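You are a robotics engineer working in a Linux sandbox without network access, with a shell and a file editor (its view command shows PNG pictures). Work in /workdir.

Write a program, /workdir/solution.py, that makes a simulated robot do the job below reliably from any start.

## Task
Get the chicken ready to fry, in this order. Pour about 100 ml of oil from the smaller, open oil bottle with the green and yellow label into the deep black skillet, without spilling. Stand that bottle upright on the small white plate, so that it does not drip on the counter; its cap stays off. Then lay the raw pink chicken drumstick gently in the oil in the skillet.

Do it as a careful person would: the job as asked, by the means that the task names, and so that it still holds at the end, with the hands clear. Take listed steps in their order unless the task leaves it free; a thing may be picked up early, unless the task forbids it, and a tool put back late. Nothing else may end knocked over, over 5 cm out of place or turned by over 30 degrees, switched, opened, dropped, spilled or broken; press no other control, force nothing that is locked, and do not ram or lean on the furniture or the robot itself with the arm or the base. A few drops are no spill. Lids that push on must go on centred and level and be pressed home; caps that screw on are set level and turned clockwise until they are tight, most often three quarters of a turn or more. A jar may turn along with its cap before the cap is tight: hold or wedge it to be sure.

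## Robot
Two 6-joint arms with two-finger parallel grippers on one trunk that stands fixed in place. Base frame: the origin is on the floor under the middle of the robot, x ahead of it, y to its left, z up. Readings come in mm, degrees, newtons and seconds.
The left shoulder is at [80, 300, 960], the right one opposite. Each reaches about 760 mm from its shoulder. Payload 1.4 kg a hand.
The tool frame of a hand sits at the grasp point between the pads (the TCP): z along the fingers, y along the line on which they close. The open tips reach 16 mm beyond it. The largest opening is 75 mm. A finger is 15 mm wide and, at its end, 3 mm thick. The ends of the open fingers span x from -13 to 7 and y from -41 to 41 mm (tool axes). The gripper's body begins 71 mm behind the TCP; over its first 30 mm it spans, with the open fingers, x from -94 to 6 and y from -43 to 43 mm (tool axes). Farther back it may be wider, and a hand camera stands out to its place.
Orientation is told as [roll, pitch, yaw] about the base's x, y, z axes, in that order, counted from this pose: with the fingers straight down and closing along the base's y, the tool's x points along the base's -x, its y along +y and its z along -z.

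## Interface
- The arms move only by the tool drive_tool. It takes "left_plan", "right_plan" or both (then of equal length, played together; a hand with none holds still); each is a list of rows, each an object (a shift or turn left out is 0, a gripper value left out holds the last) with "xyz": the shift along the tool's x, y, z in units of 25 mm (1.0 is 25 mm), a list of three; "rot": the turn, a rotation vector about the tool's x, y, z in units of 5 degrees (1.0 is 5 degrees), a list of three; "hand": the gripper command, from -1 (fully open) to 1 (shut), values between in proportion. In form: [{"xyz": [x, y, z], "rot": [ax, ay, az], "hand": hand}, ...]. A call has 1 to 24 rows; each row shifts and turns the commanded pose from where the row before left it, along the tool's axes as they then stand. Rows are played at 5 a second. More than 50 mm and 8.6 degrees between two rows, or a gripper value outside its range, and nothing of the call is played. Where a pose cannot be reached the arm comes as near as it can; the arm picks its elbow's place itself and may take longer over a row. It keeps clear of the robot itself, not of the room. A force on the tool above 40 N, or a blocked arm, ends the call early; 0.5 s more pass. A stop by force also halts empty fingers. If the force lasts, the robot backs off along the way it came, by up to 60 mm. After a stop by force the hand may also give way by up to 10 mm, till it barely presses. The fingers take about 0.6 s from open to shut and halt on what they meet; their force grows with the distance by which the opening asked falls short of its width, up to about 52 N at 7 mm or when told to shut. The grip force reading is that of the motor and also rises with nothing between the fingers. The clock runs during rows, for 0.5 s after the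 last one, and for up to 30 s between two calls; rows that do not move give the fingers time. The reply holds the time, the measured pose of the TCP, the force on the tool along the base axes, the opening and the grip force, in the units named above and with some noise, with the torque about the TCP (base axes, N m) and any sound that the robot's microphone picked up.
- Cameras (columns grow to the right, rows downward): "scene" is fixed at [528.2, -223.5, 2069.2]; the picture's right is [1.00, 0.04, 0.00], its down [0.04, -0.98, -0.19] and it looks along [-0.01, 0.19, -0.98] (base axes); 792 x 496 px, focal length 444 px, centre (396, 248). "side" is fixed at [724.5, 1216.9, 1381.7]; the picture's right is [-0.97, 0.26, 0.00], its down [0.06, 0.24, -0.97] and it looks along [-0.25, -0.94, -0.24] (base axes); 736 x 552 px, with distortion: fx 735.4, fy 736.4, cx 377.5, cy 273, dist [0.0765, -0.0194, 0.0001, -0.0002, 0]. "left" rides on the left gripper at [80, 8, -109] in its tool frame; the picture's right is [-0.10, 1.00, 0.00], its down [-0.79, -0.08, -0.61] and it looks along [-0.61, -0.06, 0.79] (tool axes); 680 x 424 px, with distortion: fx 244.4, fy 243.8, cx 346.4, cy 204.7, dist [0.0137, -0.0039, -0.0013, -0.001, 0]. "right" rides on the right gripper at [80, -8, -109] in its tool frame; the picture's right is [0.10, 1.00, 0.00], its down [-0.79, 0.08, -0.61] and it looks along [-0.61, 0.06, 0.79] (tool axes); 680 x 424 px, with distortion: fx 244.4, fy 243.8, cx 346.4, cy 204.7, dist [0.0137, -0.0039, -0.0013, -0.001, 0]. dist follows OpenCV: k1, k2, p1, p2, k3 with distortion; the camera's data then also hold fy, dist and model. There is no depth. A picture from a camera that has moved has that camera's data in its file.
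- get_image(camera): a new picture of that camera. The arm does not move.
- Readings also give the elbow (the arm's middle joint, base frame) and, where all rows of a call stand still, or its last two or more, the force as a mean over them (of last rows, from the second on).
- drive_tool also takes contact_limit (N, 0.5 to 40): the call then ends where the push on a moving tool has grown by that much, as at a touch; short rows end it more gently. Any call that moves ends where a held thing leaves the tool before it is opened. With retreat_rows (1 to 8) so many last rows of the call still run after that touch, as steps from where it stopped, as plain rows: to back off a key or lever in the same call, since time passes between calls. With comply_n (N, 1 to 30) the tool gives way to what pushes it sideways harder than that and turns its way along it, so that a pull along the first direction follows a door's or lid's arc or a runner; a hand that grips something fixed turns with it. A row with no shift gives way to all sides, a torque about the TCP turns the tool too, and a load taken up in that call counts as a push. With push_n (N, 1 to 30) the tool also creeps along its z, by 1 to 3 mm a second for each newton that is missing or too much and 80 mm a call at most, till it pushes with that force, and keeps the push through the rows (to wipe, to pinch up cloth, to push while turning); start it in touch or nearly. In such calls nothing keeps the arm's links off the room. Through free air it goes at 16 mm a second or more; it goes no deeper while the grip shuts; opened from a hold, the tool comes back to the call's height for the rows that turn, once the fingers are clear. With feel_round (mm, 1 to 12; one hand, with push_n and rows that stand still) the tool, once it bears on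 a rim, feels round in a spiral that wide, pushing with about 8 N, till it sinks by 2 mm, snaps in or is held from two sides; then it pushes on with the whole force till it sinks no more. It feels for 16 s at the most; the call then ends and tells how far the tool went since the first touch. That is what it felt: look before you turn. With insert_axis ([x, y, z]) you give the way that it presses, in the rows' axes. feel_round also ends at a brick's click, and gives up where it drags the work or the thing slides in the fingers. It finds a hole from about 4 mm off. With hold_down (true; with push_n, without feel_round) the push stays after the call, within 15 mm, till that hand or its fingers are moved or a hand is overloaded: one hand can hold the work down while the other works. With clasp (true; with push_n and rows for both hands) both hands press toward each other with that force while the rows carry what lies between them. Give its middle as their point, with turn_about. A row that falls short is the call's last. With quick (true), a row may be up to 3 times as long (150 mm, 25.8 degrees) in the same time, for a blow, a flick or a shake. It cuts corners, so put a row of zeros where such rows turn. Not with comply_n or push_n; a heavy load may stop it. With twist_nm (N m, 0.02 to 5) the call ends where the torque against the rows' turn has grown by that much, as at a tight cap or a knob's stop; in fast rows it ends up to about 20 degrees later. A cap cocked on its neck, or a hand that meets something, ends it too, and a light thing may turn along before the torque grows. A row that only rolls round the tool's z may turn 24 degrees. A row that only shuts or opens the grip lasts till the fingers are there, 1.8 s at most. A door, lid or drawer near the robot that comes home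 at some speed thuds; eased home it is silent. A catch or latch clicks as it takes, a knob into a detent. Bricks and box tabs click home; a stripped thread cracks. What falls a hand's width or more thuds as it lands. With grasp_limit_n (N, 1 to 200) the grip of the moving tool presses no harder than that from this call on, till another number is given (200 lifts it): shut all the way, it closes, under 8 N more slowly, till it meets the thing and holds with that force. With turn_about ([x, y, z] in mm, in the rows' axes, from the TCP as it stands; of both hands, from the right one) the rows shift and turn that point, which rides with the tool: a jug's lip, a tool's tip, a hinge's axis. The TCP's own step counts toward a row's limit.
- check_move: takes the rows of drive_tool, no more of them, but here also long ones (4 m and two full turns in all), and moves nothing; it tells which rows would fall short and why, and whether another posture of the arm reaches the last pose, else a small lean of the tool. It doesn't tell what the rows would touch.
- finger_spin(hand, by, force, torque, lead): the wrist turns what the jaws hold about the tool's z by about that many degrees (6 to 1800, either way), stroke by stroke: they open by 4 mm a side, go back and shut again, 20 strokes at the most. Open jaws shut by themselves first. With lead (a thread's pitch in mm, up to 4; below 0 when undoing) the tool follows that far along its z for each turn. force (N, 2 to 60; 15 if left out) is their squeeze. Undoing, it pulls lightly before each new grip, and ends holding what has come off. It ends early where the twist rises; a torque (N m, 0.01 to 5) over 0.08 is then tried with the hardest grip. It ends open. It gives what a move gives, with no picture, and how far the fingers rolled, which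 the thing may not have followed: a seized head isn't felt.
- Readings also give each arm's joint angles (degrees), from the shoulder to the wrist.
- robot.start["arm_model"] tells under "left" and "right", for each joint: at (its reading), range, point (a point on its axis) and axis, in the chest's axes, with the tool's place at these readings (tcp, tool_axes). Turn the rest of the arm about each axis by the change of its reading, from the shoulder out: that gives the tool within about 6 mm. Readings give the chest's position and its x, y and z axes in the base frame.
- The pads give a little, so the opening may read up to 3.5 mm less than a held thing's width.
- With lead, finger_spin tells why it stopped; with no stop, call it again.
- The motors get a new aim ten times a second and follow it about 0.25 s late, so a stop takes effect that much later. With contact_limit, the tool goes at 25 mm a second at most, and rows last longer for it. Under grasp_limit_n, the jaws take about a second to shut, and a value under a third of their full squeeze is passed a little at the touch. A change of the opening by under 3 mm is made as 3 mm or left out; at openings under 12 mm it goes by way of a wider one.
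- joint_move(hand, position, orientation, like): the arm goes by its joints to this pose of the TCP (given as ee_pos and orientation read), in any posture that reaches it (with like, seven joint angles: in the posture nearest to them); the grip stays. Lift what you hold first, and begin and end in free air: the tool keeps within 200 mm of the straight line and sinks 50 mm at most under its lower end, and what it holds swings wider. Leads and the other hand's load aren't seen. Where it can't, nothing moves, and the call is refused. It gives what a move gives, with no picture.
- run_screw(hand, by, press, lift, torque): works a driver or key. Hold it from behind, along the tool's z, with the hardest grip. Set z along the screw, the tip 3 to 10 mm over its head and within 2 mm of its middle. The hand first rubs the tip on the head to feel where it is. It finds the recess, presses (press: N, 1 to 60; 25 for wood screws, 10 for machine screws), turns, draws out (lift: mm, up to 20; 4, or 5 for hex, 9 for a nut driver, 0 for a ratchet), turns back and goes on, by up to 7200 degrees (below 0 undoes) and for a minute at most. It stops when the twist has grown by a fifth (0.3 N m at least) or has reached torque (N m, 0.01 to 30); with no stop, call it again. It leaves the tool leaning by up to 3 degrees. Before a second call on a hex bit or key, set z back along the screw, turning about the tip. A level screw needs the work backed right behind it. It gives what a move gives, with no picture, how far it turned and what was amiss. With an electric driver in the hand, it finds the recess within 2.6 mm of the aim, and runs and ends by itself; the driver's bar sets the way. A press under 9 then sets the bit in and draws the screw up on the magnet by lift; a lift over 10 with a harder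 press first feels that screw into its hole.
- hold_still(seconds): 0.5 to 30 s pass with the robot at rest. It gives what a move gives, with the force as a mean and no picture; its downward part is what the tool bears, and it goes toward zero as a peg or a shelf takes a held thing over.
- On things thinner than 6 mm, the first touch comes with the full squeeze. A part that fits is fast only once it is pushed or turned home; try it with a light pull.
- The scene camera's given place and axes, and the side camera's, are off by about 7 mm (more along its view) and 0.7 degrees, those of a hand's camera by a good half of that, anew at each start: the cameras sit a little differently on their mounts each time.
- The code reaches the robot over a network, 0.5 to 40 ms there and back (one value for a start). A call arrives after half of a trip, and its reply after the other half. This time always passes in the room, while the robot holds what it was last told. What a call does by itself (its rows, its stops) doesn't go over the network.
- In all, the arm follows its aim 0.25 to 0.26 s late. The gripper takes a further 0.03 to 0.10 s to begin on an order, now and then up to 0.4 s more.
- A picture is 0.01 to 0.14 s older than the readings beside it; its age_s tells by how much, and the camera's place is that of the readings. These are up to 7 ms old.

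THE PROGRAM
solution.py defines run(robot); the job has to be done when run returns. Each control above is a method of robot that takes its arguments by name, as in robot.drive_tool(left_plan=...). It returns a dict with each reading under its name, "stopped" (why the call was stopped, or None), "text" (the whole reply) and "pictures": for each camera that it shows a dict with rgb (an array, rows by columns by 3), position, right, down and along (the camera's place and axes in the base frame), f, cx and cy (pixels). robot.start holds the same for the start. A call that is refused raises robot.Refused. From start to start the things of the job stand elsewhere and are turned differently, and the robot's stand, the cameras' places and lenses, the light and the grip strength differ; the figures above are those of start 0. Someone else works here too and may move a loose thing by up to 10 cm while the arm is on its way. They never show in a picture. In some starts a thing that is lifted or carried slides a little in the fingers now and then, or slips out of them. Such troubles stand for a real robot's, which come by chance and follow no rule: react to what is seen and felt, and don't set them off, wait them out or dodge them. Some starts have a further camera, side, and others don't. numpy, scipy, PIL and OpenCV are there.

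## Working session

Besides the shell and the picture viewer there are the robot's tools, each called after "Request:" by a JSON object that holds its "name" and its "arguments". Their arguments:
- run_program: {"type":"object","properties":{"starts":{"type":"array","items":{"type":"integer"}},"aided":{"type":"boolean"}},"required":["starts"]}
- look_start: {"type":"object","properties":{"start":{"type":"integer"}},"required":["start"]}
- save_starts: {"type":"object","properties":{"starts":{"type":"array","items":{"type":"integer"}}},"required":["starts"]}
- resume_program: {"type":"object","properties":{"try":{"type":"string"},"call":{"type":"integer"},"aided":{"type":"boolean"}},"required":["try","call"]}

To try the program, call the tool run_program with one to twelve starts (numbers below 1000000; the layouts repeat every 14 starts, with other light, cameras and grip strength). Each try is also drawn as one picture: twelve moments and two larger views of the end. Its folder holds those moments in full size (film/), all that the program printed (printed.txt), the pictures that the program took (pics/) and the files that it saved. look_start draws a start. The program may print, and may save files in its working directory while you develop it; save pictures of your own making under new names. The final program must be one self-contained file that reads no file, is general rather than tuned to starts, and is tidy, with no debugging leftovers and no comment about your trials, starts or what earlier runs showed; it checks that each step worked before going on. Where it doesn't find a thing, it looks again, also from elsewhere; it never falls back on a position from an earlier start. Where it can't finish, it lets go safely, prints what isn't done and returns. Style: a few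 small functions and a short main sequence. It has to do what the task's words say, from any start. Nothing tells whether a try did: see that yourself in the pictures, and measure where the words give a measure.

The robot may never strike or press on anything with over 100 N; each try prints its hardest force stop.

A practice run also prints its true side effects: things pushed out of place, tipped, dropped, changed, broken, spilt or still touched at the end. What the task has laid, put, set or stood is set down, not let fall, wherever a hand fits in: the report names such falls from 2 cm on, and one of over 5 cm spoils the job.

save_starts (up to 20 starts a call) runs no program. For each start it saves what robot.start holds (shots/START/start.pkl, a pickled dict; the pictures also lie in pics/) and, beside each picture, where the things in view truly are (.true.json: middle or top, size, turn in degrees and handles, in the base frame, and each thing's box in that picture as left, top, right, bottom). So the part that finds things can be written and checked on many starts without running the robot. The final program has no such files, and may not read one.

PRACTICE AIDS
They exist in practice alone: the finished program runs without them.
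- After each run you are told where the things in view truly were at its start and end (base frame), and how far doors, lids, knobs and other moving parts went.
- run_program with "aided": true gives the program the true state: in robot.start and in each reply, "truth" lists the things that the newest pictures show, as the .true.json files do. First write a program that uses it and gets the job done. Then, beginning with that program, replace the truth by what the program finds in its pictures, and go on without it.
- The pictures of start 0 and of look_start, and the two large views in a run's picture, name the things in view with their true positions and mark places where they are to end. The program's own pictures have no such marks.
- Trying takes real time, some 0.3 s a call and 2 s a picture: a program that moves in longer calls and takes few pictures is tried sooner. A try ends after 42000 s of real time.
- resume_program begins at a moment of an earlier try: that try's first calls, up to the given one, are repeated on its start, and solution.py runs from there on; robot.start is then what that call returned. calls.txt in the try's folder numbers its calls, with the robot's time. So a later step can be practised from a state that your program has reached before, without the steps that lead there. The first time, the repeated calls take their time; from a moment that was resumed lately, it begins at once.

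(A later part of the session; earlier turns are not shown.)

View /workdir/dev/sc0.png

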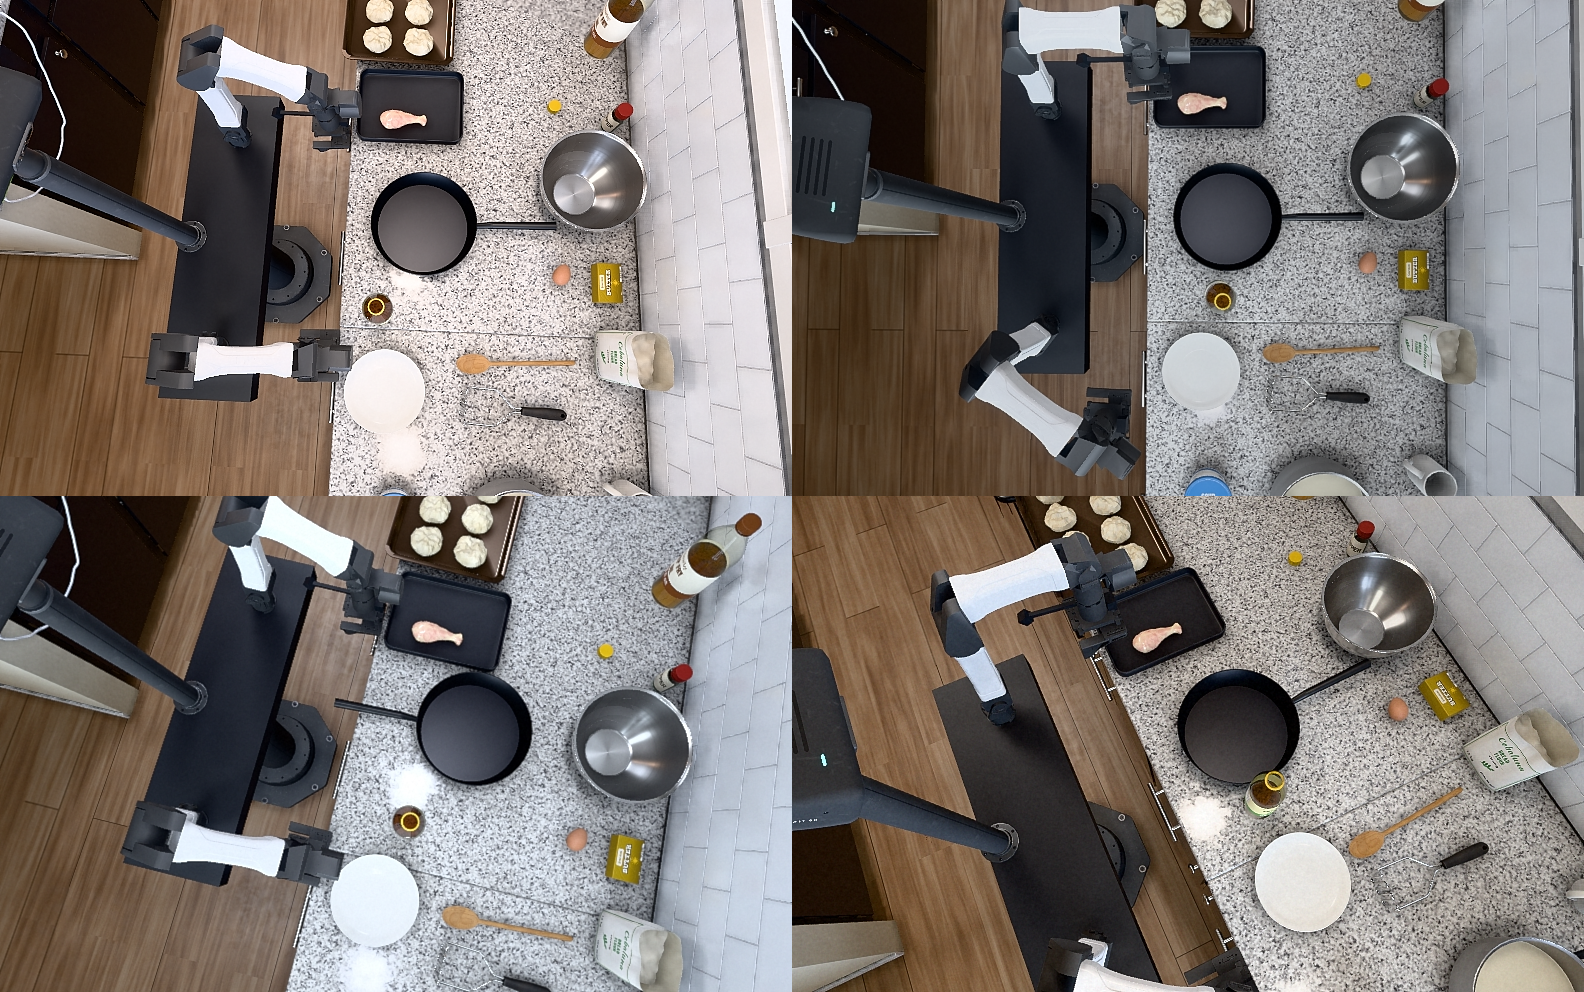

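View /workdir/dev/sc4.png

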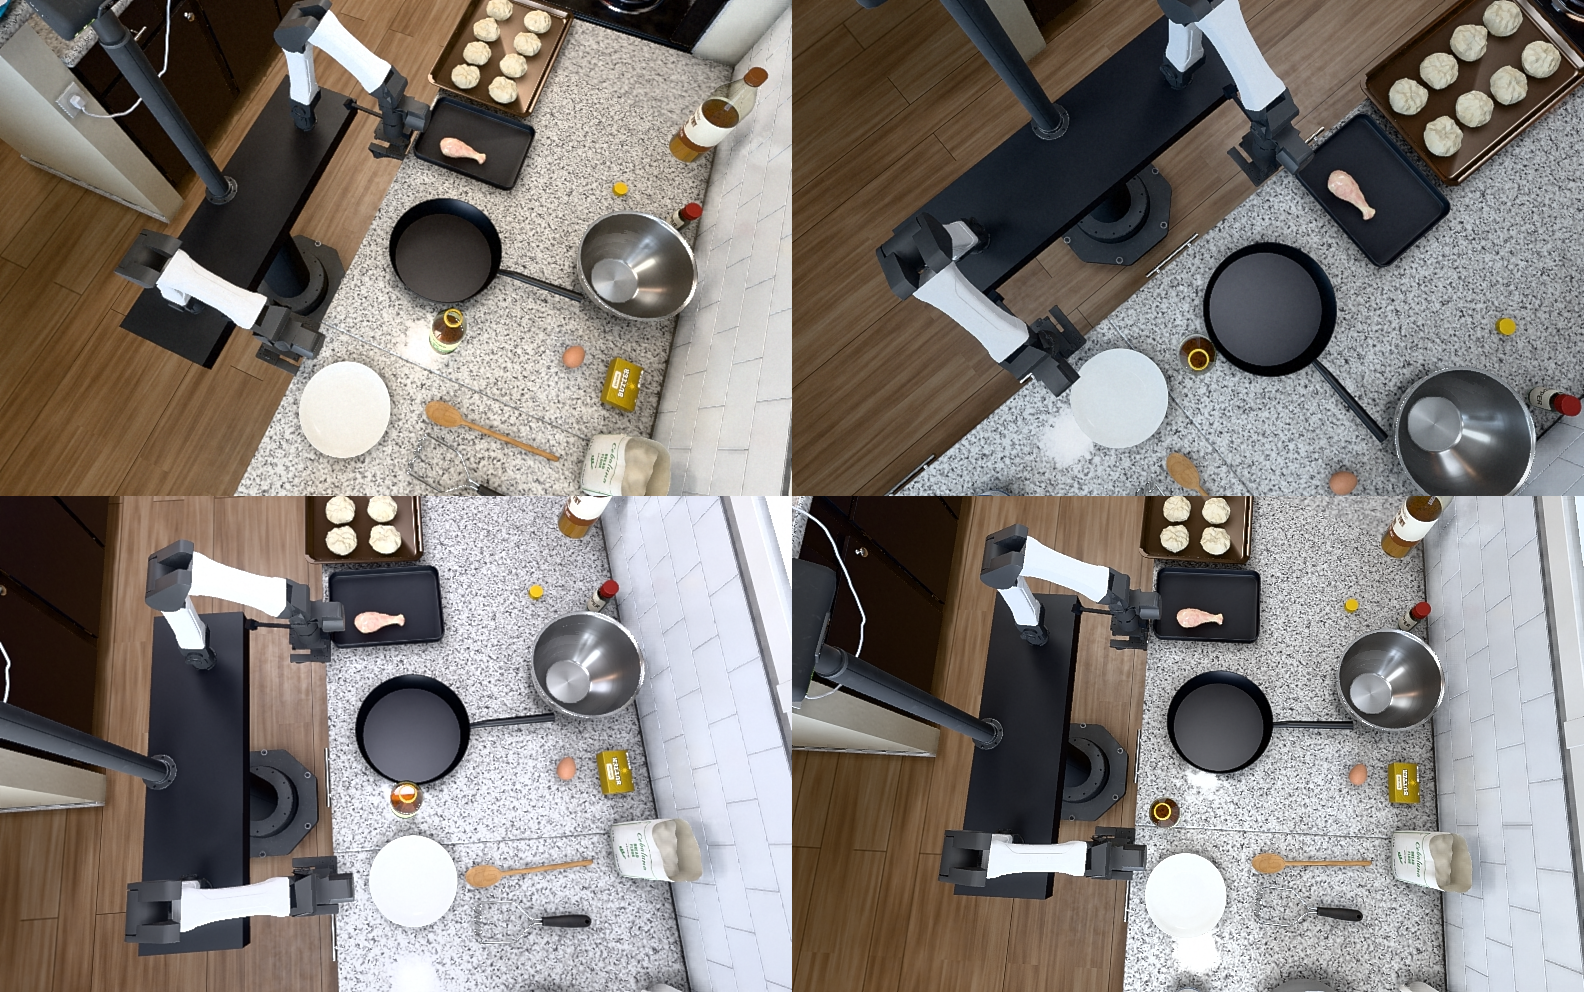

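View /workdir/dev/sc8.png

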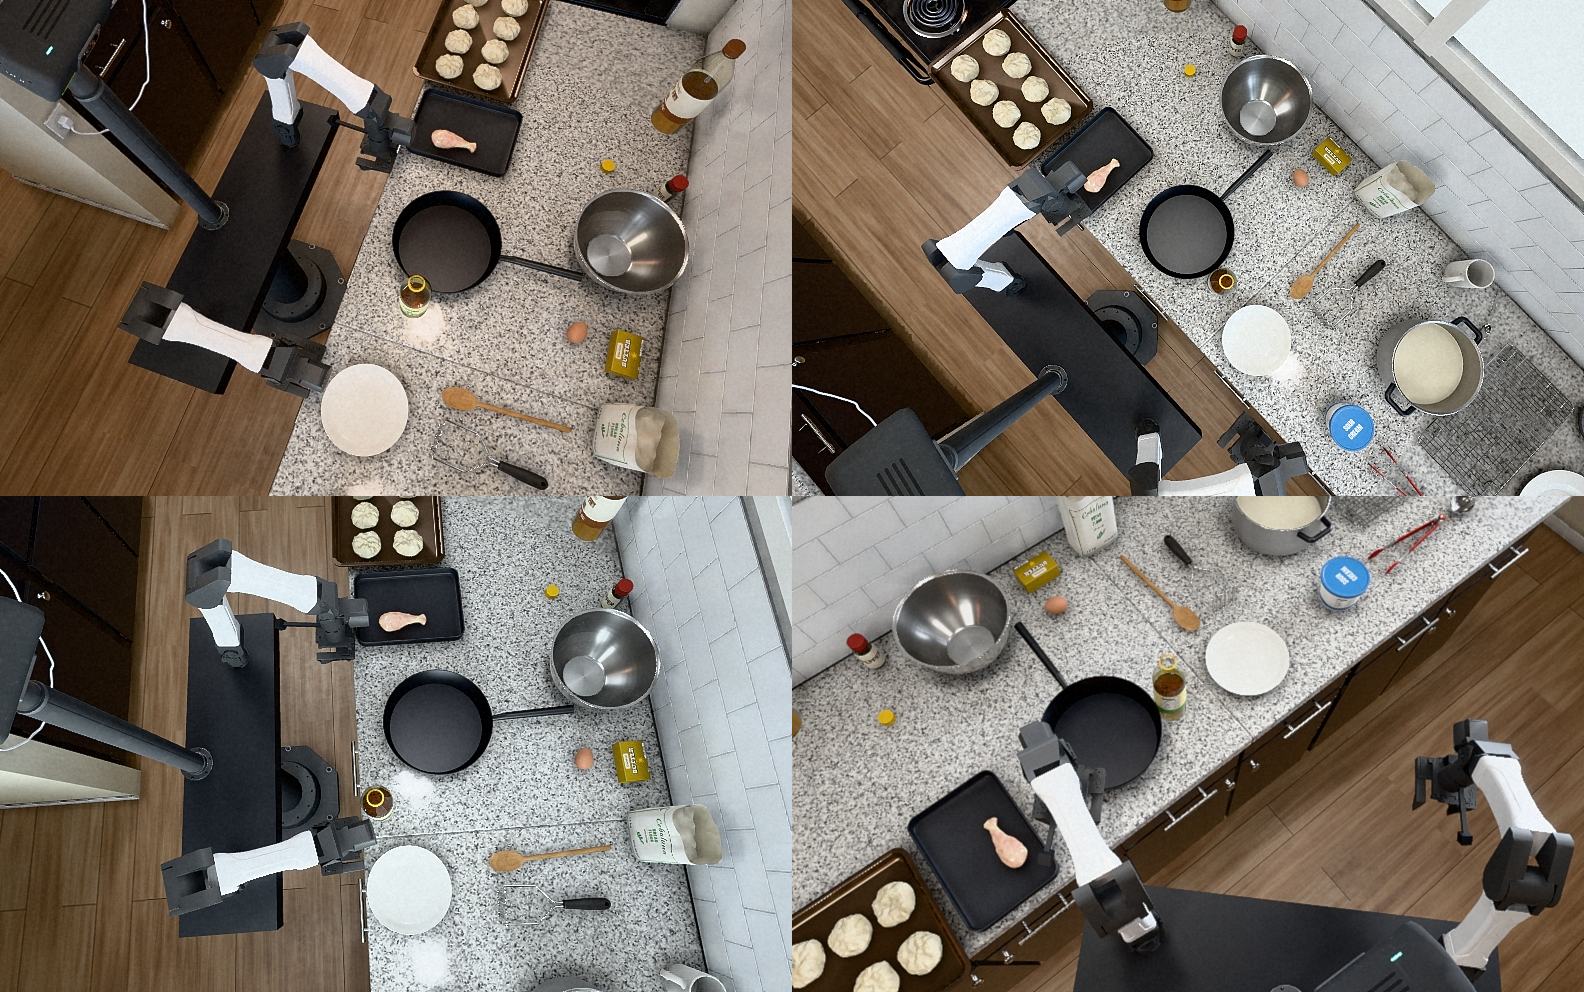

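View /workdir/dev/sc12.png

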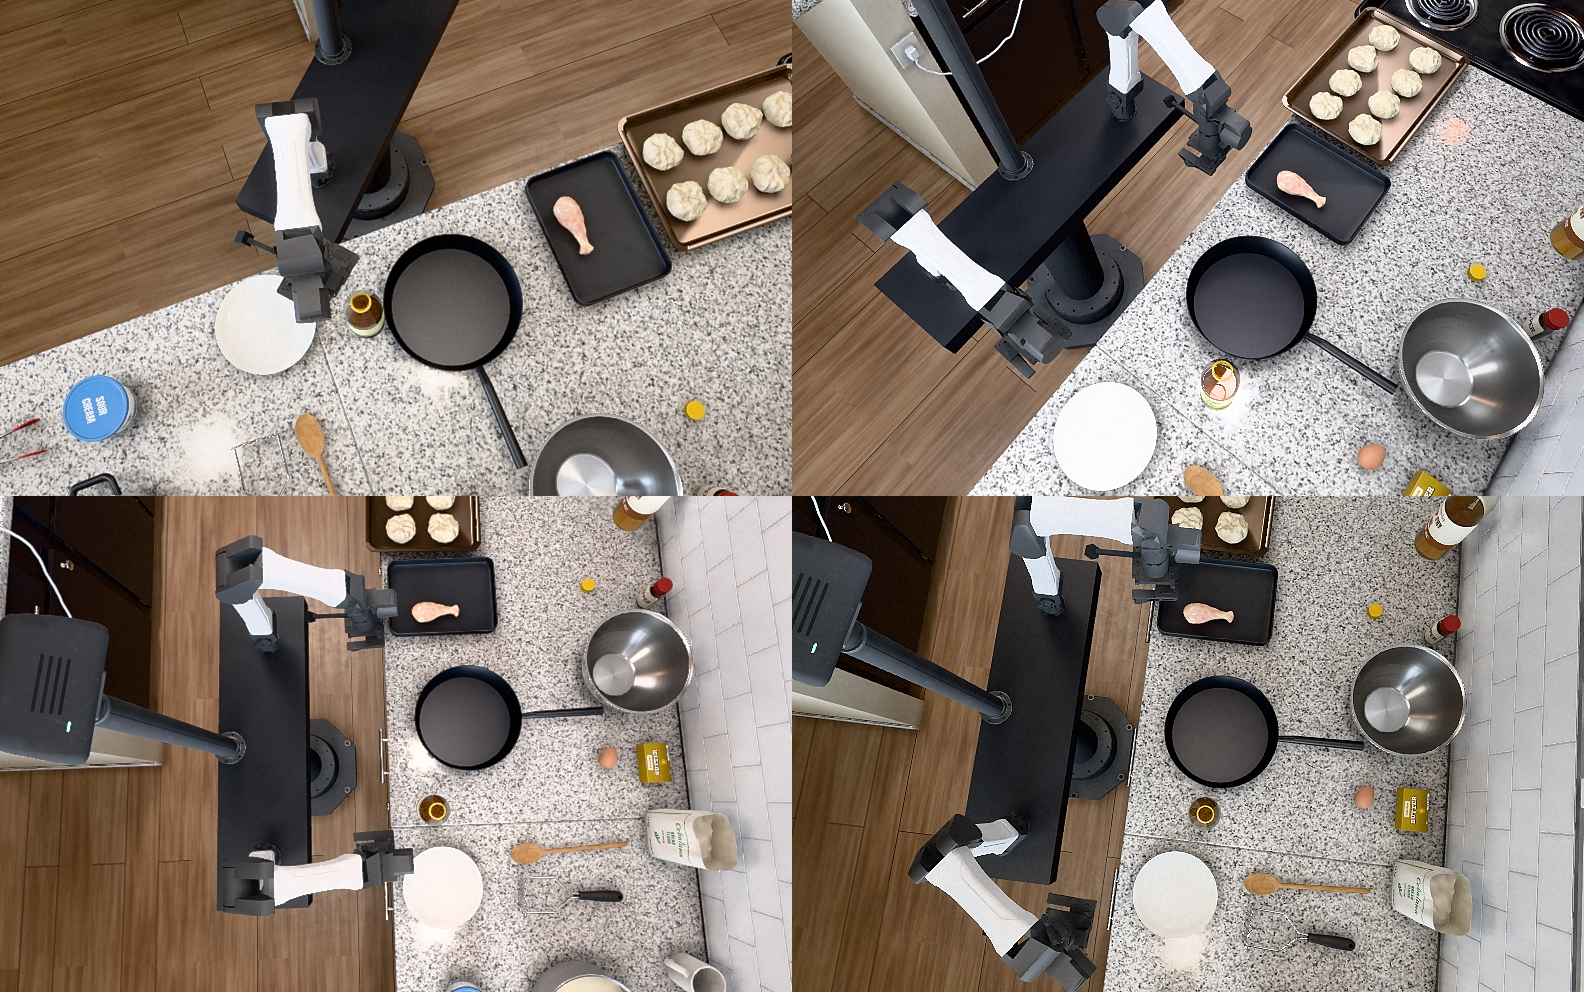

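View /workdir/dev/sides.png

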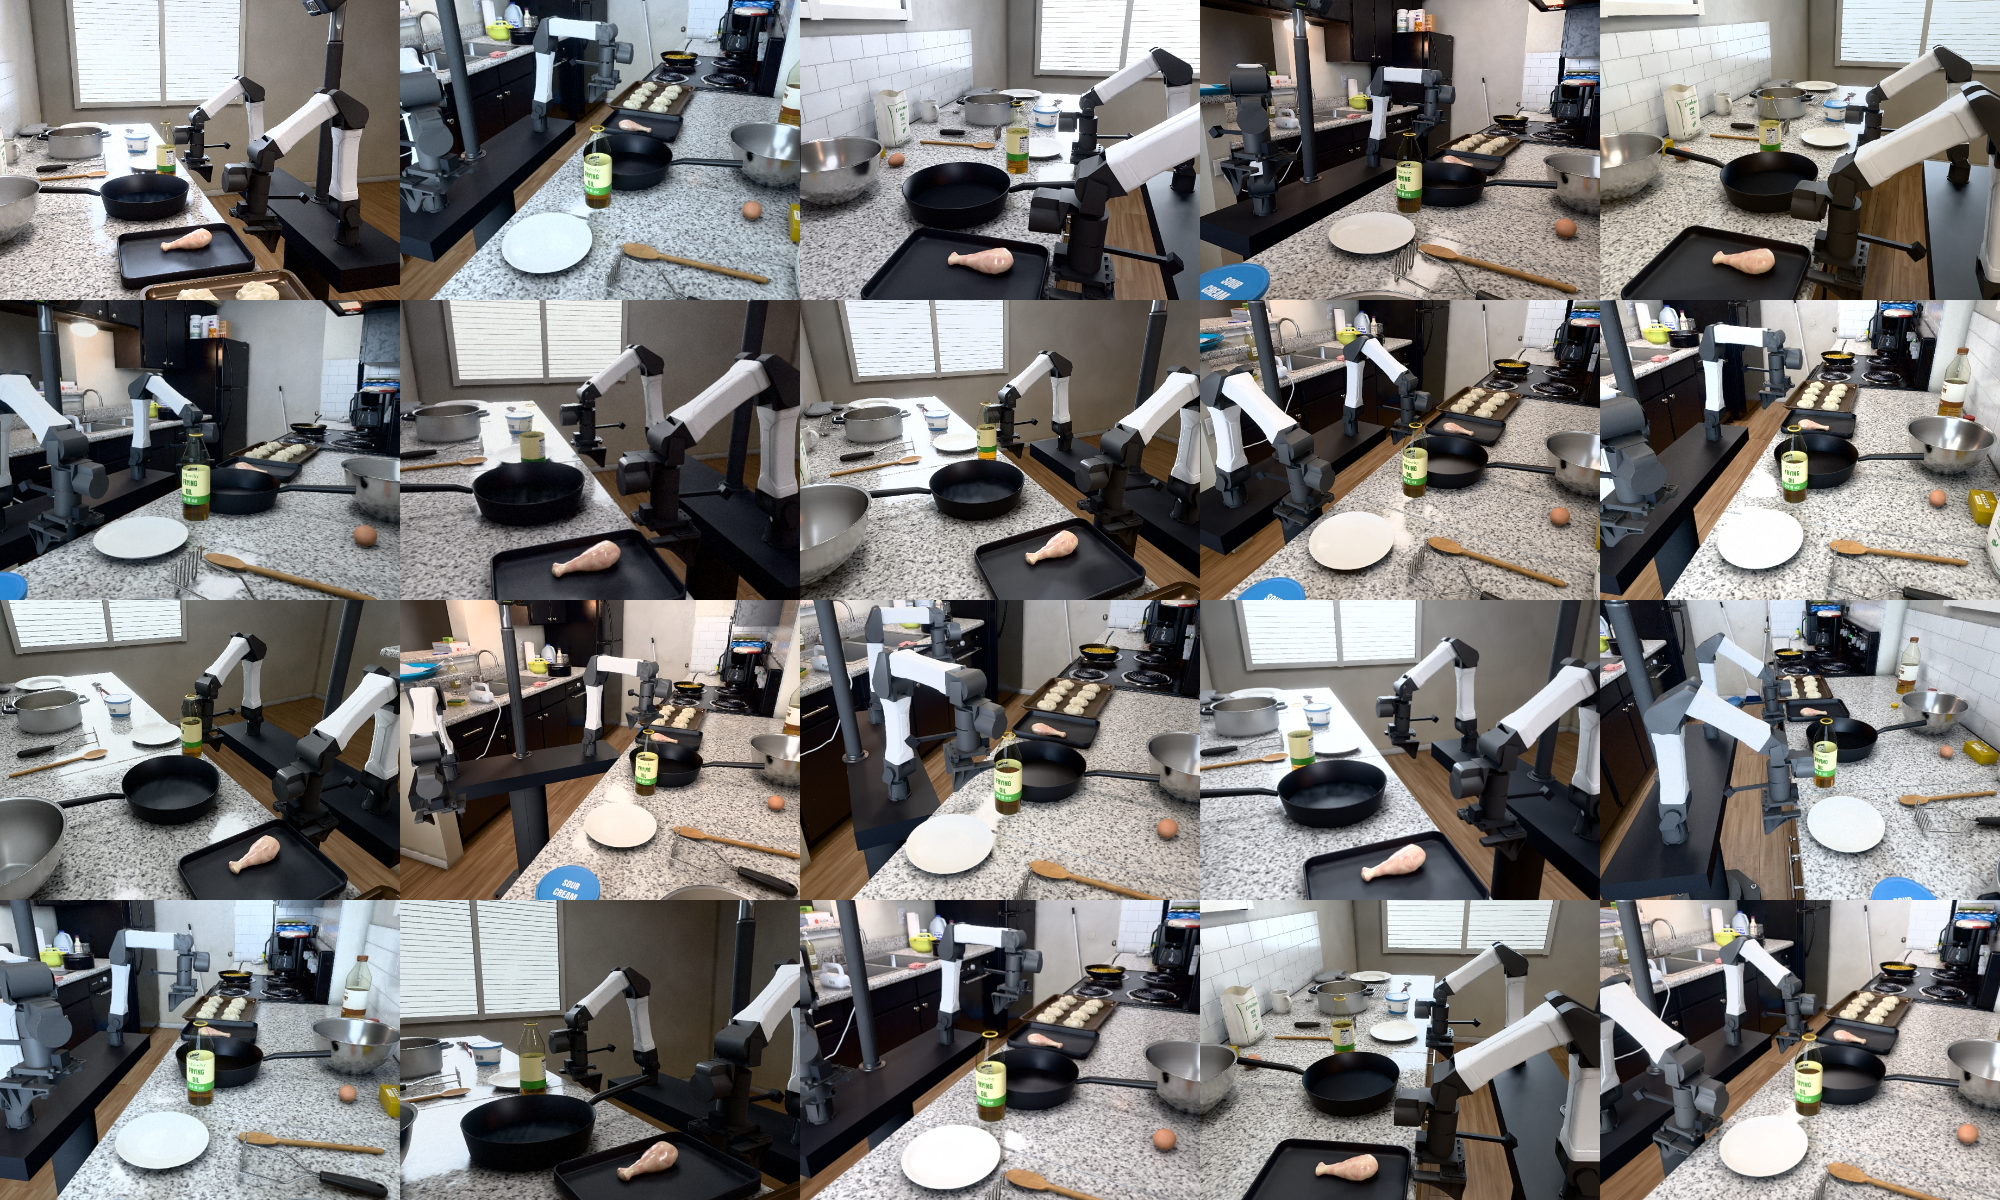

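```bash
cd /workdir; cat > dev/crop.py <<'E'
import pickle,json,sys,glob,numpy as np,cv2
out=[]
for s in [1,3,5,8,12,17,19,2]:
    d=pickle.load(open(f'shots/{s}/start.pkl','rb'))
    t=[t for t in json.load(open(f'shots/{s}/pics/000_side.true.json'))['things'] if t['name']=='oil bottle'][0]
    b=t['box']; cx,cy=(b[0]+b[2])//2,(b[1]+b[3])//2
    im=d['pictures']['side']['rgb'][cy-100:cy+100,cx-45:cx+45]
    out.append(cv2.resize(im,None,fx=2.6,fy=2.6,interpolation=cv2.INTER_CUBIC))
cv2.imwrite('dev/a.png',np.hstack(out)[...,::-1])
E
python3 dev/crop.py
```

```text
(no output)
```

View /workdir/dev/a.png

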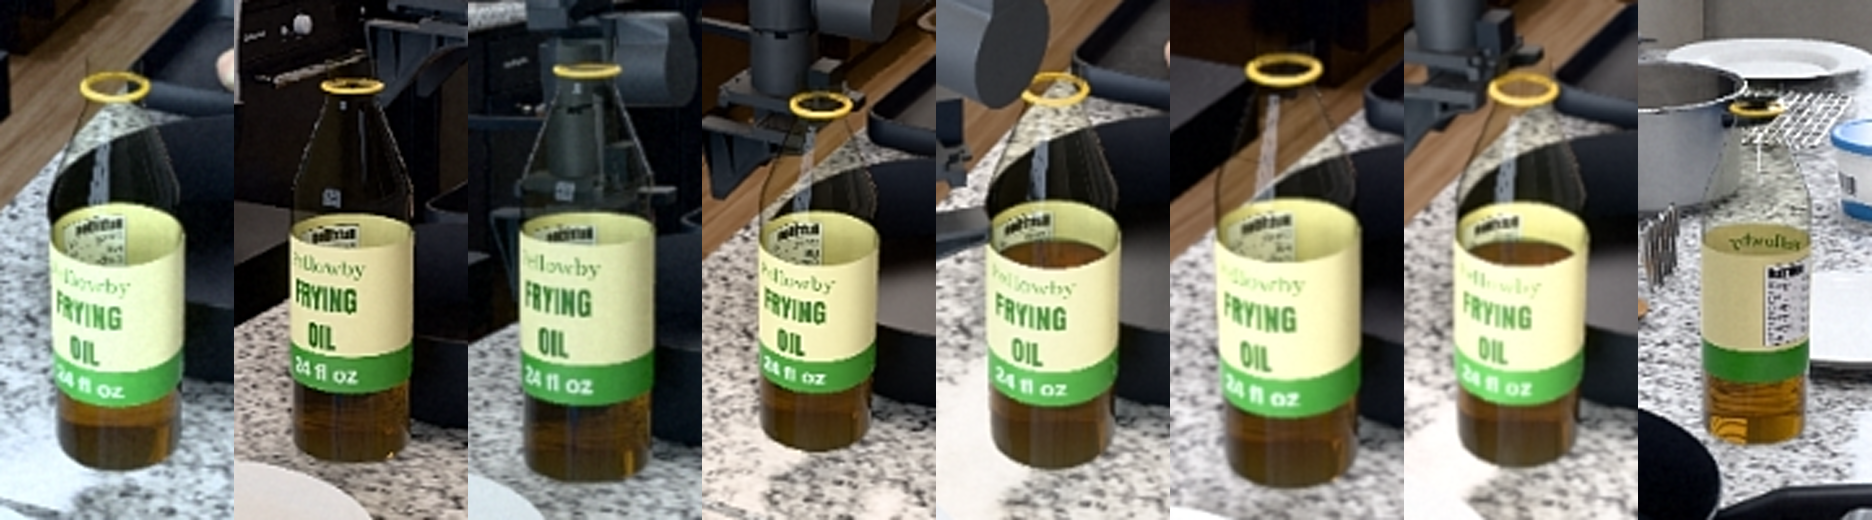

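View /workdir/shots/12/pics/000_side.png

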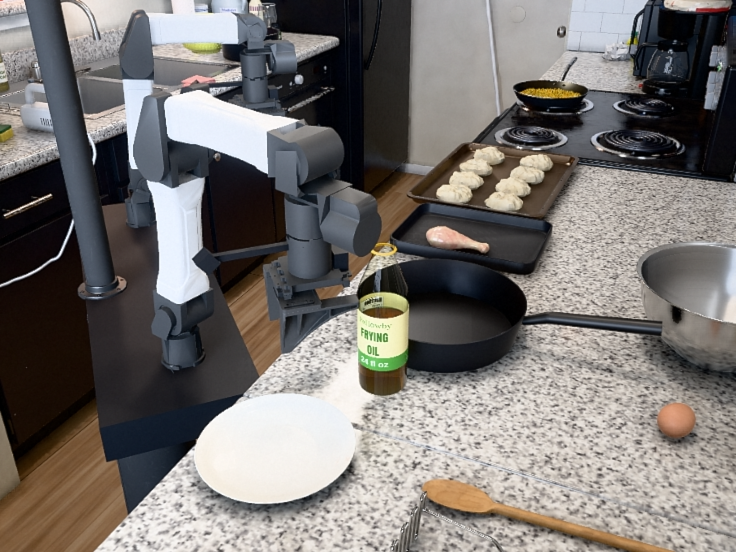

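```bash
cd /workdir; cat > solution.py <<'E'
import numpy as np, time
def run(robot):
    print(robot.start.keys()); print(robot.start.get('truth'))
    def show(r,n):
        print(n, r['time'], r['right_ee_pos'], r['right_orientation'], r['right_contact_force'], r['right_joint angles'], r['stopped'], list(r['pictures'].keys()))
    t=time.time()
    r=robot.drive_tool(right_plan=[{"xyz":[0.1,0,-1]}]*10); print(time.time()-t); print(r['text']); print(r.keys(), type(r['pictures'])); print(r.get('truth'))
    for i in range(3):
        r=robot.drive_tool(right_plan=[{}]); show(r,'zero')
    for i in range(8):
        r=robot.drive_tool(right_plan=[{"xyz":[0,0.08,0]}]); show(r,'y+2')
    for i in range(8):
        r=robot.drive_tool(right_plan=[{"xyz":[0,-0.08,0]}]); show(r,'y-2')
    for i in range(8):
        r=robot.drive_tool(right_plan=[{"xyz":[0,0,0.08]}]); show(r,'z+2')
    for i in range(8):
        r=robot.drive_tool(right_plan=[{"rot":[0,0,0.1]}]); show(r,'rz+.5')
    for i in range(8):
        r=robot.drive_tool(right_plan=[{"rot":[0,0,-0.1]}]); show(r,'rz-.5')
    r=robot.check_move(right_plan=[{"xyz":[-40,0,0]}]); print(r)
    r=robot.check_move(right_plan=[{"xyz":[-1,0,0]}]); print(r)
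    r=robot.joint_move(hand='right',position=[380,-330,1100],orientation=[0,-70,0]); show(r,'jm'); print(r['text'])
    for i in range(2):
        r=robot.drive_tool(right_plan=[{}]); show(r,'zero')
    t=time.time()
    r=robot.get_image(camera='right'); print(time.time()-t, r.keys(), r['text']); print(r.get('truth'))
    r=robot.get_image(camera='side')
    r=robot.get_image(camera='scene')
    r=robot.hold_still(seconds=1); print(r['text'])
E
```

```text
(no output)
```

Request:
{"name": "run_program", "arguments": {"starts": [5], "aided": true}}

```text
start 5: the program ran to its end; ended at 37 s after 53 calls; force stops 0; side effects: none; picture: runs/002_start5/film.png
truly, at the start (base frame, mm): oil bottle middle [565.0, -79.0, 1031.0], turned 0.0 degrees; deep skillet middle [691.0, 89.0, 962.0], turned 0.0 degrees; side plate middle [536.0, -260.0, 925.0], turned 112.0 degrees; chicken drumstick middle [532.0, 387.0, 938.0], turned 0.0 degrees; chicken tray middle [550.0, 430.0, 929.0], turned 90.0 degrees; right baking cupboard drawer middle [587.0, -358.0, 783.0], slid to 0.0 (shut 0.0, open 360.0); right pan cupboard drawer middle [587.0, 420.0, 783.0], slid to 0.0 (shut 0.0, open 360.0); biscuit middle [448.0, 635.0, 931.0]; sour cream tub middle [550.0, -600.0, 954.0], turned 0.0 degrees; lid middle [550.0, -600.0, 991.0], turned 0.0 degrees; left baking cupboard drawer middle [587.0, 17.0, 783.0], slid to 0.0 (shut 0.0, open 360.0); biscuit middle [567.0, 631.0, 931.0]
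truly, at the end (base frame, mm): oil bottle middle [565.0, -79.0, 1031.0], turned 0.0 degrees; deep skillet middle [691.0, 89.0, 962.0], turned 0.0 degrees; side plate middle [536.0, -260.0, 925.0], turned 112.0 degrees; chicken drumstick middle [532.0, 387.0, 938.0], turned 0.0 degrees; chicken tray middle [550.0, 430.0, 929.0], turned 90.0 degrees; right pan cupboard drawer middle [587.0, 420.0, 783.0], slid to 0.0 (shut 0.0, open 360.0); lid middle [550.0, -600.0, 991.0], turned 0.0 degrees; sour cream tub middle [550.0, -600.0, 954.0], turned 0.0 degrees; right baking cupboard drawer middle [587.0, -358.0, 783.0], slid to 0.0 (shut 0.0, open 360.0); biscuit middle [448.0, 635.0, 931.0]; left baking cupboard drawer middle [587.0, 17.0, 783.0], slid to 0.0 (shut 0.0, open 360.0); biscuit middle [567.0, 631.0, 931.0]
truly, parts that move: right baking cupboard drawer slides from 0 (shut) to 360 (open) mm: 0 at the start, 0 to 0 on the way, 0 at the end; right pan cupboard drawer slides from 0 (shut) to 360 (open) mm: 0 at the start, 0 to 0 on the way, 0 at the end; left baking cupboard drawer slides from 0 (shut) to 360 (open) mm: 0 at the start, 0 to 0 on the way, 0 at the end
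.0, 94.0], 'yaw': 0.0, 'tilt': 0, 'foot_top_z': [915.0, 1009.0], 'handles': [[848.0, 89.0, 991.0]]}, {'name': 'side plate', 'centre': [536.0, -260.0, 925.0], 'size': [200.0, 197.0, 20.0], 'yaw': 112.0, 'tilt': 0, 'foot_top_z': [915.0, 935.0]}, {'name': 'chicken drumstick', 'centre': [532.0, 387.0, 938.0], 'size': [128.0, 53.0, 38.0], 'yaw': 0.0, 'tilt': 0, 'foot_top_z': [919.0, 957.0]}, {'name': 'chicken tray', 'centre': [550.0, 430.0, 929.0], 'size': [210.0, 290.0, 28.0], 'yaw': 90.0, 'tilt': 0, 'foot_top_z': [915.0, 943.0]}, {'name': 'right pan cupboard drawer', 'centre': [587.0, 420.0, 783.0], 'handles': [[369.0, 420.0, 799.0]], 'moves': 'slides', 'axis': [-1.0, 0.0, 0.0], 'now': 0.0, 'shut_open': [0.0, 360.0]}, {'name': 'lid', 'centre': [550.0, -600.0, 991.0], 'size': [120.0, 120.0, 10.0], 'yaw': 0.0, 'tilt': 0, 'foot_top_z': [986.0, 996.0]}, {'name': 'sour cream tub', 'centre': [550.0, -600.0, 954.0], 'size': [112.0, 112.0, 77.0], 'yaw': 0.0, 'tilt': 0, 'foot_top_z': [915.0, 992.0]}, {'name': 'right baking cupboard drawer', 'centre': [587.0, -358.0, 783.0], 'handles': [[369.0, -358.0, 799.0]], 'moves': 'slides', 'axis': [-1.0, 0.0, 0.0], 'now': 0.0, 'shut_open': [0.0, 360.0]}, {'name': 'biscuit', 'centre': [448.0, 635.0, 931.0], 'corners': [[475.0, 668.0, 927.0], [414.0, 654.0, 933.0], [417.0, 606.0, 933.0], [487.0, 620.0, 927.0]], 'top_z': 948.0}, {'name': 'left baking cupboard drawer', 'centre': [587.0, 17.0, 783.0], 'handles': [[369.0, 17.0, 799.0]], 'moves': 'slides', 'axis': [-1.0, 0.0, 0.0], 'now': 0.0, 'shut_open': [0.0, 360.0]}, {'name': 'biscuit', 'centre': [567.0, 631.0, 931.0], 'corners': [[538.0, 667.0, 928.0], [534.0, 604.0, 927.0], [589.0, 594.0, 931.0], [593.0, 662.0, 927.0]], 'top_z': 949.0}]
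time: 37.0
left_ee_pos: [303.4, 302.5, 892.1]
left_orientation: [0.4, 0.4, 0.0]
left_contact_force: [0.6, 0.9, -1.0]
left_mean force: [-0.14, 0.23, 0.22]
left_moment: [0.02, -0.03, 0.03]
left_grip_width: 75.0
left_grasp_force: 0.1
left_joint angles: [-0.3, 7.2, 0.0, 117.4, 55.8, 90.4, -0.3]
left_elbow: [113.1, 300.0, 1222.1]
right_ee_pos: [380.1, -329.5, 1099.4]
right_orientation: [1.0, -69.3, -1.0]
right_contact_force: [2.2, 0.2, 1.7]
right_mean force: [1.55, 0.26, 1.78]
right_moment: [0.03, 0.09, -0.04]
right_grip_width: 75.0
right_grasp_force: 0.1
right_joint angles: [-9.5, -35.6, 0.0, 127.7, 18.9, 81.1, -3.0]
right_elbow: [-71.9, -277.8, 1174.9]
chest position: [0.1, -0.1, 959.8]
chest axes: [[1.0, 0.0, 0.0], [0.0, 1.0, 0.0], [0.0, 0.0, 1.0]]
```

```bash
cd /workdir; ls -R runs/002_start5 | head -50; cut -c1-330 runs/002_start5/printed.txt | grep -v '^left_\|^chest' | head -120; head -5 runs/002_start5/calls.txt
```

```text
runs/002_start5:
calls.txt
film
film.png
pics
printed.txt
solution.py

runs/002_start5/film:
00_0s.png
01_6s.png
02_6s.png
03_11s.png
04_16s.png
05_21s.png
06_21s.png
07_26s.png
08_31s.png
09_35s.png
10_35s.png
11_37s.png

runs/002_start5/pics:
000_left.json
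000_left.png
000_right.json
000_right.png
000_scene.json
000_scene.png
000_side.json
000_side.png
056_right.json
056_right.png
057_side.json
057_side.png
058_scene.json
058_scene.png
dict_keys(['stopped', 'text', 'time', 'left_ee_pos', 'left_orientation', 'left_contact_force', 'left_moment', 'left_grip_width', 'left_grasp_force', 'left_joint angles', 'left_elbow', 'right_ee_pos', 'right_orientation', 'right_contact_force', 'right_moment', 'right_grip_width', 'right_grasp_force', 'right_joint angles', 'right_
[{'name': 'oil bottle', 'centre': [565.0, -79.0, 1031.0], 'size': [70.0, 70.0, 233.0], 'yaw': 0.0, 'tilt': 0, 'foot_top_z': [915.0, 1148.0]}, {'name': 'deep skillet', 'centre': [691.0, 89.0, 962.0], 'size': [461.0, 270.0, 94.0], 'yaw': 0.0, 'tilt': 0, 'foot_top_z': [915.0, 1009.0], 'handles': [[848.0, 89.0, 991.0]]}, {'name': 's
2.07293963432312
time: 2.0
right_ee_pos: [295.2, -301.0, 1032.7]
right_orientation: [-0.4, -1.4, 0.0]
right_contact_force: [-1.3, 0.1, -3.0]
right_moment: [0.01, -0.19, -0.04]
right_grip_width: 75.0
right_grasp_force: 0.0
right_joint angles: [0.0, 1.4, 0.0, 90.9, 86.3, 90.4, 0.1]
right_elbow: [86.1, -300.0, 1224.0]
right hand out of reach, approached as far as the arm can: row 7 (row 7: joint 4 at its end (1 is at the shoulder); short by 22.0 mm and 0.0 degrees)
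right joints allow a turn about the tool's z of: [90.0, -90.0]
dict_keys(['stopped', 'text', 'time', 'left_ee_pos', 'left_orientation', 'left_contact_force', 'left_moment', 'left_grip_width', 'left_grasp_force', 'left_joint angles', 'left_elbow', 'right_ee_pos', 'right_orientation', 'right_contact_force', 'right_moment', 'right_grip_width', 'right_grasp_force', 'right_joint angles', 'right_
[{'name': 'oil bottle', 'centre': [565.0, -79.0, 1031.0], 'size': [70.0, 70.0, 233.0], 'yaw': 0.0, 'tilt': 0, 'foot_top_z': [915.0, 1148.0]}, {'name': 'deep skillet', 'centre': [691.0, 89.0, 962.0], 'size': [461.0, 270.0, 94.0], 'yaw': 0.0, 'tilt': 0, 'foot_top_z': [915.0, 1009.0], 'handles': [[848.0, 89.0, 991.0]]}, {'name': 's
zero 2.7 [295.2, -301.0, 1032.7] [-0.4, -1.4, 0.0] [-0.9, -0.5, -2.4] [0.0, 1.3, 0.0, 90.9, 86.3, 90.4, 0.1] None []
zero 3.4 [295.2, -301.0, 1032.8] [-0.4, -1.4, 0.0] [0.1, -0.1, -2.5] [0.0, 1.3, 0.0, 90.9, 86.3, 90.4, 0.1] None []
zero 4.1 [295.3, -301.0, 1032.8] [-0.4, -1.4, 0.0] [-1.1, -0.6, -3.0] [0.0, 1.3, 0.0, 90.9, 86.3, 90.4, 0.1] None []
y+2 4.8 [296.1, -299.0, 1033.7] [-0.4, -1.6, 0.1] [-2.2, -1.4, -4.1] [0.4, 1.4, 0.0, 90.7, 86.3, 90.4, 0.3] None []
y+2 5.6 [295.9, -297.4, 1033.6] [-0.3, -1.6, 0.2] [0.1, -0.6, -2.4] [0.8, 1.3, 0.0, 90.7, 86.3, 90.4, 0.6] None []
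y+2 6.3 [296.1, -295.8, 1033.8] [-0.3, -1.6, 0.2] [-1.2, -1.4, -2.5] [1.1, 1.4, 0.0, 90.7, 86.3, 90.3, 0.9] None []
y+2 7.0 [296.4, -294.8, 1034.2] [-0.3, -1.8, 0.2] [-1.2, -0.6, -3.4] [1.3, 1.4, 0.0, 90.6, 86.3, 90.3, 1.1] None []
y+2 7.7 [296.4, -292.5, 1034.1] [-0.3, -1.8, 0.2] [-0.5, -0.2, -1.2] [1.8, 1.4, 0.0, 90.6, 86.3, 90.3, 1.6] None []
y+2 8.4 [296.5, -290.0, 1034.2] [-0.3, -1.8, 0.2] [-1.1, -0.9, -1.9] [2.3, 1.4, 0.0, 90.6, 86.3, 90.3, 2.1] None []
y+2 9.1 [296.5, -288.0, 1034.0] [-0.2, -1.8, 0.2] [-0.7, -1.4, -1.0] [2.7, 1.4, 0.0, 90.6, 86.3, 90.3, 2.5] None []
y+2 9.9 [296.1, -285.7, 1034.2] [-0.2, -1.8, 0.2] [-0.5, -0.1, -1.7] [3.1, 1.4, 0.0, 90.6, 86.3, 90.3, 3.0] None []
y-2 10.6 [296.1, -286.2, 1034.2] [-0.2, -1.8, 0.1] [0.9, -0.4, -0.8] [3.0, 1.4, 0.0, 90.5, 86.3, 90.3, 2.9] None []
y-2 11.3 [296.3, -287.7, 1034.3] [-0.2, -1.8, 0.0] [0.4, 0.8, -1.1] [2.7, 1.4, 0.0, 90.5, 86.3, 90.3, 2.7] None []
y-2 12.0 [296.5, -289.6, 1034.5] [-0.2, -1.8, -0.1] [1.3, 1.5, -0.1] [2.3, 1.3, 0.0, 90.5, 86.3, 90.3, 2.4] None []
y-2 12.7 [296.5, -291.1, 1034.6] [-0.3, -1.8, -0.2] [1.7, -0.6, -1.3] [2.0, 1.3, 0.0, 90.5, 86.3, 90.3, 2.1] None []
y-2 13.4 [296.6, -293.5, 1034.4] [-0.3, -1.9, -0.1] [1.3, 1.1, -1.1] [1.5, 1.3, 0.0, 90.5, 86.3, 90.3, 1.7] None []
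y-2 14.2 [296.4, -295.4, 1034.6] [-0.3, -1.9, -0.1] [3.1, 1.5, -0.2] [1.1, 1.3, 0.0, 90.5, 86.3, 90.3, 1.3] None []
y-2 14.9 [296.6, -297.9, 1034.4] [-0.3, -1.9, -0.1] [2.0, 1.0, -0.5] [0.6, 1.3, 0.0, 90.5, 86.3, 90.3, 0.7] None []
y-2 15.6 [296.7, -299.5, 1034.6] [-0.3, -1.9, -0.2] [3.8, 0.5, -0.1] [0.3, 1.3, 0.0, 90.5, 86.3, 90.4, 0.4] None []
z+2 16.3 [296.7, -300.0, 1034.6] [-0.3, -1.9, -0.2] [2.8, 2.2, 1.1] [0.2, 1.3, 0.0, 90.5, 86.3, 90.4, 0.4] None []
z+2 17.0 [294.9, -300.0, 1033.4] [-0.3, -1.6, -0.1] [2.6, 1.4, 0.9] [0.2, 1.1, 0.0, 91.0, 86.3, 90.4, 0.3] None []
z+2 17.8 [293.6, -300.0, 1031.7] [-0.3, -1.2, -0.1] [3.8, 1.0, 1.1] [0.2, 1.1, 0.0, 91.5, 86.2, 90.4, 0.3] None []
z+2 18.5 [292.5, -300.6, 1029.9] [-0.3, -0.8, -0.1] [2.7, 0.2, 1.8] [0.1, 1.1, 0.0, 91.9, 86.1, 90.4, 0.2] None []
z+2 19.2 [291.9, -301.0, 1027.9] [-0.4, -0.7, -0.1] [2.9, 0.9, 2.0] [0.0, 1.1, 0.0, 92.5, 85.8, 90.4, 0.1] None []
z+2 19.9 [292.4, -300.9, 1025.4] [-0.4, -0.7, -0.1] [2.6, 0.5, 1.7] [0.0, 1.1, 0.0, 93.1, 85.2, 90.4, 0.1] None []
z+2 20.6 [291.6, -300.7, 1024.0] [-0.4, -0.6, -0.1] [2.8, 0.4, 2.0] [0.1, 0.9, 0.0, 93.6, 84.9, 90.4, 0.1] None []
z+2 21.3 [291.9, -300.5, 1021.9] [-0.4, -0.7, 0.0] [3.8, 0.3, 1.9] [0.1, 0.8, 0.0, 94.1, 84.4, 90.4, 0.1] None []
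rz+.5 22.1 [291.5, -301.0, 1021.4] [-0.4, -0.5, -0.3] [-1.2, 0.6, -1.8] [0.0, 0.8, 0.0, 94.2, 84.4, 90.4, 0.3] None []
rz+.5 22.8 [291.9, -300.5, 1021.2] [-0.4, -0.8, -0.5] [0.0, 0.3, -2.1] [0.1, 0.7, 0.0, 94.4, 84.1, 90.4, 0.5] None []
rz+.5 23.5 [291.9, -300.8, 1021.1] [-0.4, -0.8, -1.0] [0.6, 0.6, -0.4] [-0.1, 0.7, 0.0, 94.4, 84.1, 90.4, 0.9] None []
rz+.5 24.2 [291.9, -301.1, 1021.1] [-0.4, -0.8, -1.5] [-0.5, 0.1, 0.1] [-0.2, 0.7, 0.0, 94.4, 84.1, 90.4, 1.3] None []
rz+.5 24.9 [291.9, -301.3, 1021.1] [-0.4, -0.8, -2.0] [0.3, 0.6, -0.4] [-0.3, 0.7, 0.0, 94.4, 84.1, 90.4, 1.6] None []
rz+.5 25.6 [291.9, -301.4, 1021.1] [-0.3, -0.8, -2.5] [-0.1, -0.2, -0.7] [-0.5, 0.7, 0.0, 94.4, 84.1, 90.4, 2.0] None []
rz+.5 26.4 [291.9, -301.0, 1021.1] [-0.3, -0.8, -3.1] [-1.3, 1.8, -0.4] [-0.5, 0.7, 0.0, 94.4, 84.1, 90.4, 2.6] None []
rz+.5 27.1 [292.0, -301.2, 1021.1] [-0.3, -0.8, -3.6] [0.0, 0.9, -1.3] [-0.6, 0.7, 0.0, 94.4, 84.1, 90.4, 3.0] None []
rz-.5 27.8 [291.9, -300.9, 1021.2] [-0.3, -0.8, -3.5] [1.4, 1.0, 0.5] [-0.5, 0.7, 0.0, 94.4, 84.1, 90.4, 3.0] None []
rz-.5 28.5 [291.9, -300.8, 1021.2] [-0.3, -0.8, -3.2] [0.6, 0.3, 0.6] [-0.5, 0.7, 0.0, 94.4, 84.1, 90.4, 2.7] None []
rz-.5 29.2 [291.9, -300.5, 1021.2] [-0.3, -0.8, -2.8] [1.7, -0.5, 0.8] [-0.3, 0.7, 0.0, 94.4, 84.1, 90.4, 2.5] None []
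rz-.5 29.9 [291.9, -300.8, 1021.2] [-0.3, -0.8, -2.3] [1.2, 0.9, 1.1] [-0.3, 0.7, 0.0, 94.4, 84.1, 90.4, 2.0] None []
rz-.5 30.7 [291.8, -301.0, 1021.2] [-0.3, -0.8, -1.7] [1.3, -0.6, 0.6] [-0.3, 0.7, 0.0, 94.4, 84.1, 90.4, 1.4] None []
rz-.5 31.4 [291.7, -301.1, 1021.2] [-0.3, -0.8, -1.7] [1.3, -0.4, 0.7] [-0.3, 0.7, 0.0, 94.4, 84.1, 90.4, 1.4] None []
rz-.5 32.1 [291.7, -301.5, 1021.2] [-0.4, -0.8, -1.1] [1.3, 0.9, -0.9] [-0.3, 0.7, 0.0, 94.4, 84.1, 90.4, 0.9] None []
rz-.5 32.8 [291.7, -301.2, 1021.1] [-0.4, -0.8, -0.6] [0.5, -0.7, -0.5] [-0.1, 0.7, 0.0, 94.4, 84.1, 90.4, 0.5] None []
{'stopped': None, 'text': 'right hand would fall short: row 1 (row 1: joint 4 at its end (1 is at the shoulder); short by 911.0 mm and 0.0 degrees; no clear posture reaches the last pose from here)', 'right hand would fall short': 'row 1 (row 1: joint 4 at its end (1 is at the shoulder); short by 911.0 mm and 0.0 degrees; no cle
{'stopped': None, 'text': 'every row is in reach', 'every row is in reach': '', 'truth': [{'name': 'oil bottle', 'centre': [565.0, -79.0, 1031.0], 'size': [70.0, 70.0, 233.0], 'yaw': 0.0, 'tilt': 0, 'foot_top_z': [915.0, 1148.0]}, {'name': 'deep skillet', 'centre': [691.0, 89.0, 962.0], 'size': [461.0, 270.0, 94.0], 'yaw': 0.0, 
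jm 34.0 [380.1, -329.7, 1099.4] [1.0, -69.3, -1.0] [2.9, 1.5, 3.5] [-9.5, -35.6, 0.0, 127.7, 18.9, 81.1, -3.0] None []
time: 34.0
right_ee_pos: [380.1, -329.7, 1099.4]
right_orientation: [1.0, -69.3, -1.0]
right_contact_force: [2.9, 1.5, 3.5]
right_moment: [0.01, 0.13, -0.07]
right_grip_width: 75.0
right_grasp_force: 0.0
right_joint angles: [-9.5, -35.6, 0.0, 127.7, 18.9, 81.1, -3.0]
right_elbow: [-71.9, -277.8, 1174.9]
zero 34.7 [380.2, -329.5, 1099.5] [1.0, -69.3, -1.0] [1.3, 0.2, 1.7] [-9.5, -35.6, 0.0, 127.6, 18.9, 81.1, -3.0] None []
zero 35.4 [380.2, -329.5, 1099.5] [1.0, -69.3, -1.0] [0.9, 0.6, 1.7] [-9.5, -35.6, 0.0, 127.7, 18.9, 81.1, -3.0] None []
1.287393569946289 dict_keys(['stopped', 'text', 'taken', 'truth', 'pictures']) taken
[{'name': 'oil bottle', 'centre': [565.0, -79.0, 1031.0], 'size': [70.0, 70.0, 233.0], 'yaw': 0.0, 'tilt': 0, 'foot_top_z': [915.0, 1148.0]}, {'name': 'deep skillet', 'centre': [691.0, 89.0, 962.0], 'size': [461.0, 270.0, 94.0], 'yaw': 0.0, 'tilt': 0, 'foot_top_z': [915.0, 1009.0], 'handles': [[848.0, 89.0, 991.0]]}, {'name': 's
time: 37.0
right_ee_pos: [380.1, -329.5, 1099.4]
right_orientation: [1.0, -69.3, -1.0]
right_contact_force: [2.2, 0.2, 1.7]
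right_mean force: [1.55, 0.26, 1.78]
right_moment: [0.03, 0.09, -0.04]
right_grip_width: 75.0
right_grasp_force: 0.1
right_joint angles: [-9.5, -35.6, 0.0, 127.7, 18.9, 81.1, -3.0]
right_elbow: [-71.9, -277.8, 1174.9]
1 2.0 s drive_tool
2 2.7 s drive_tool
3 3.4 s drive_tool
4 4.1 s drive_tool
5 4.8 s drive_tool
```

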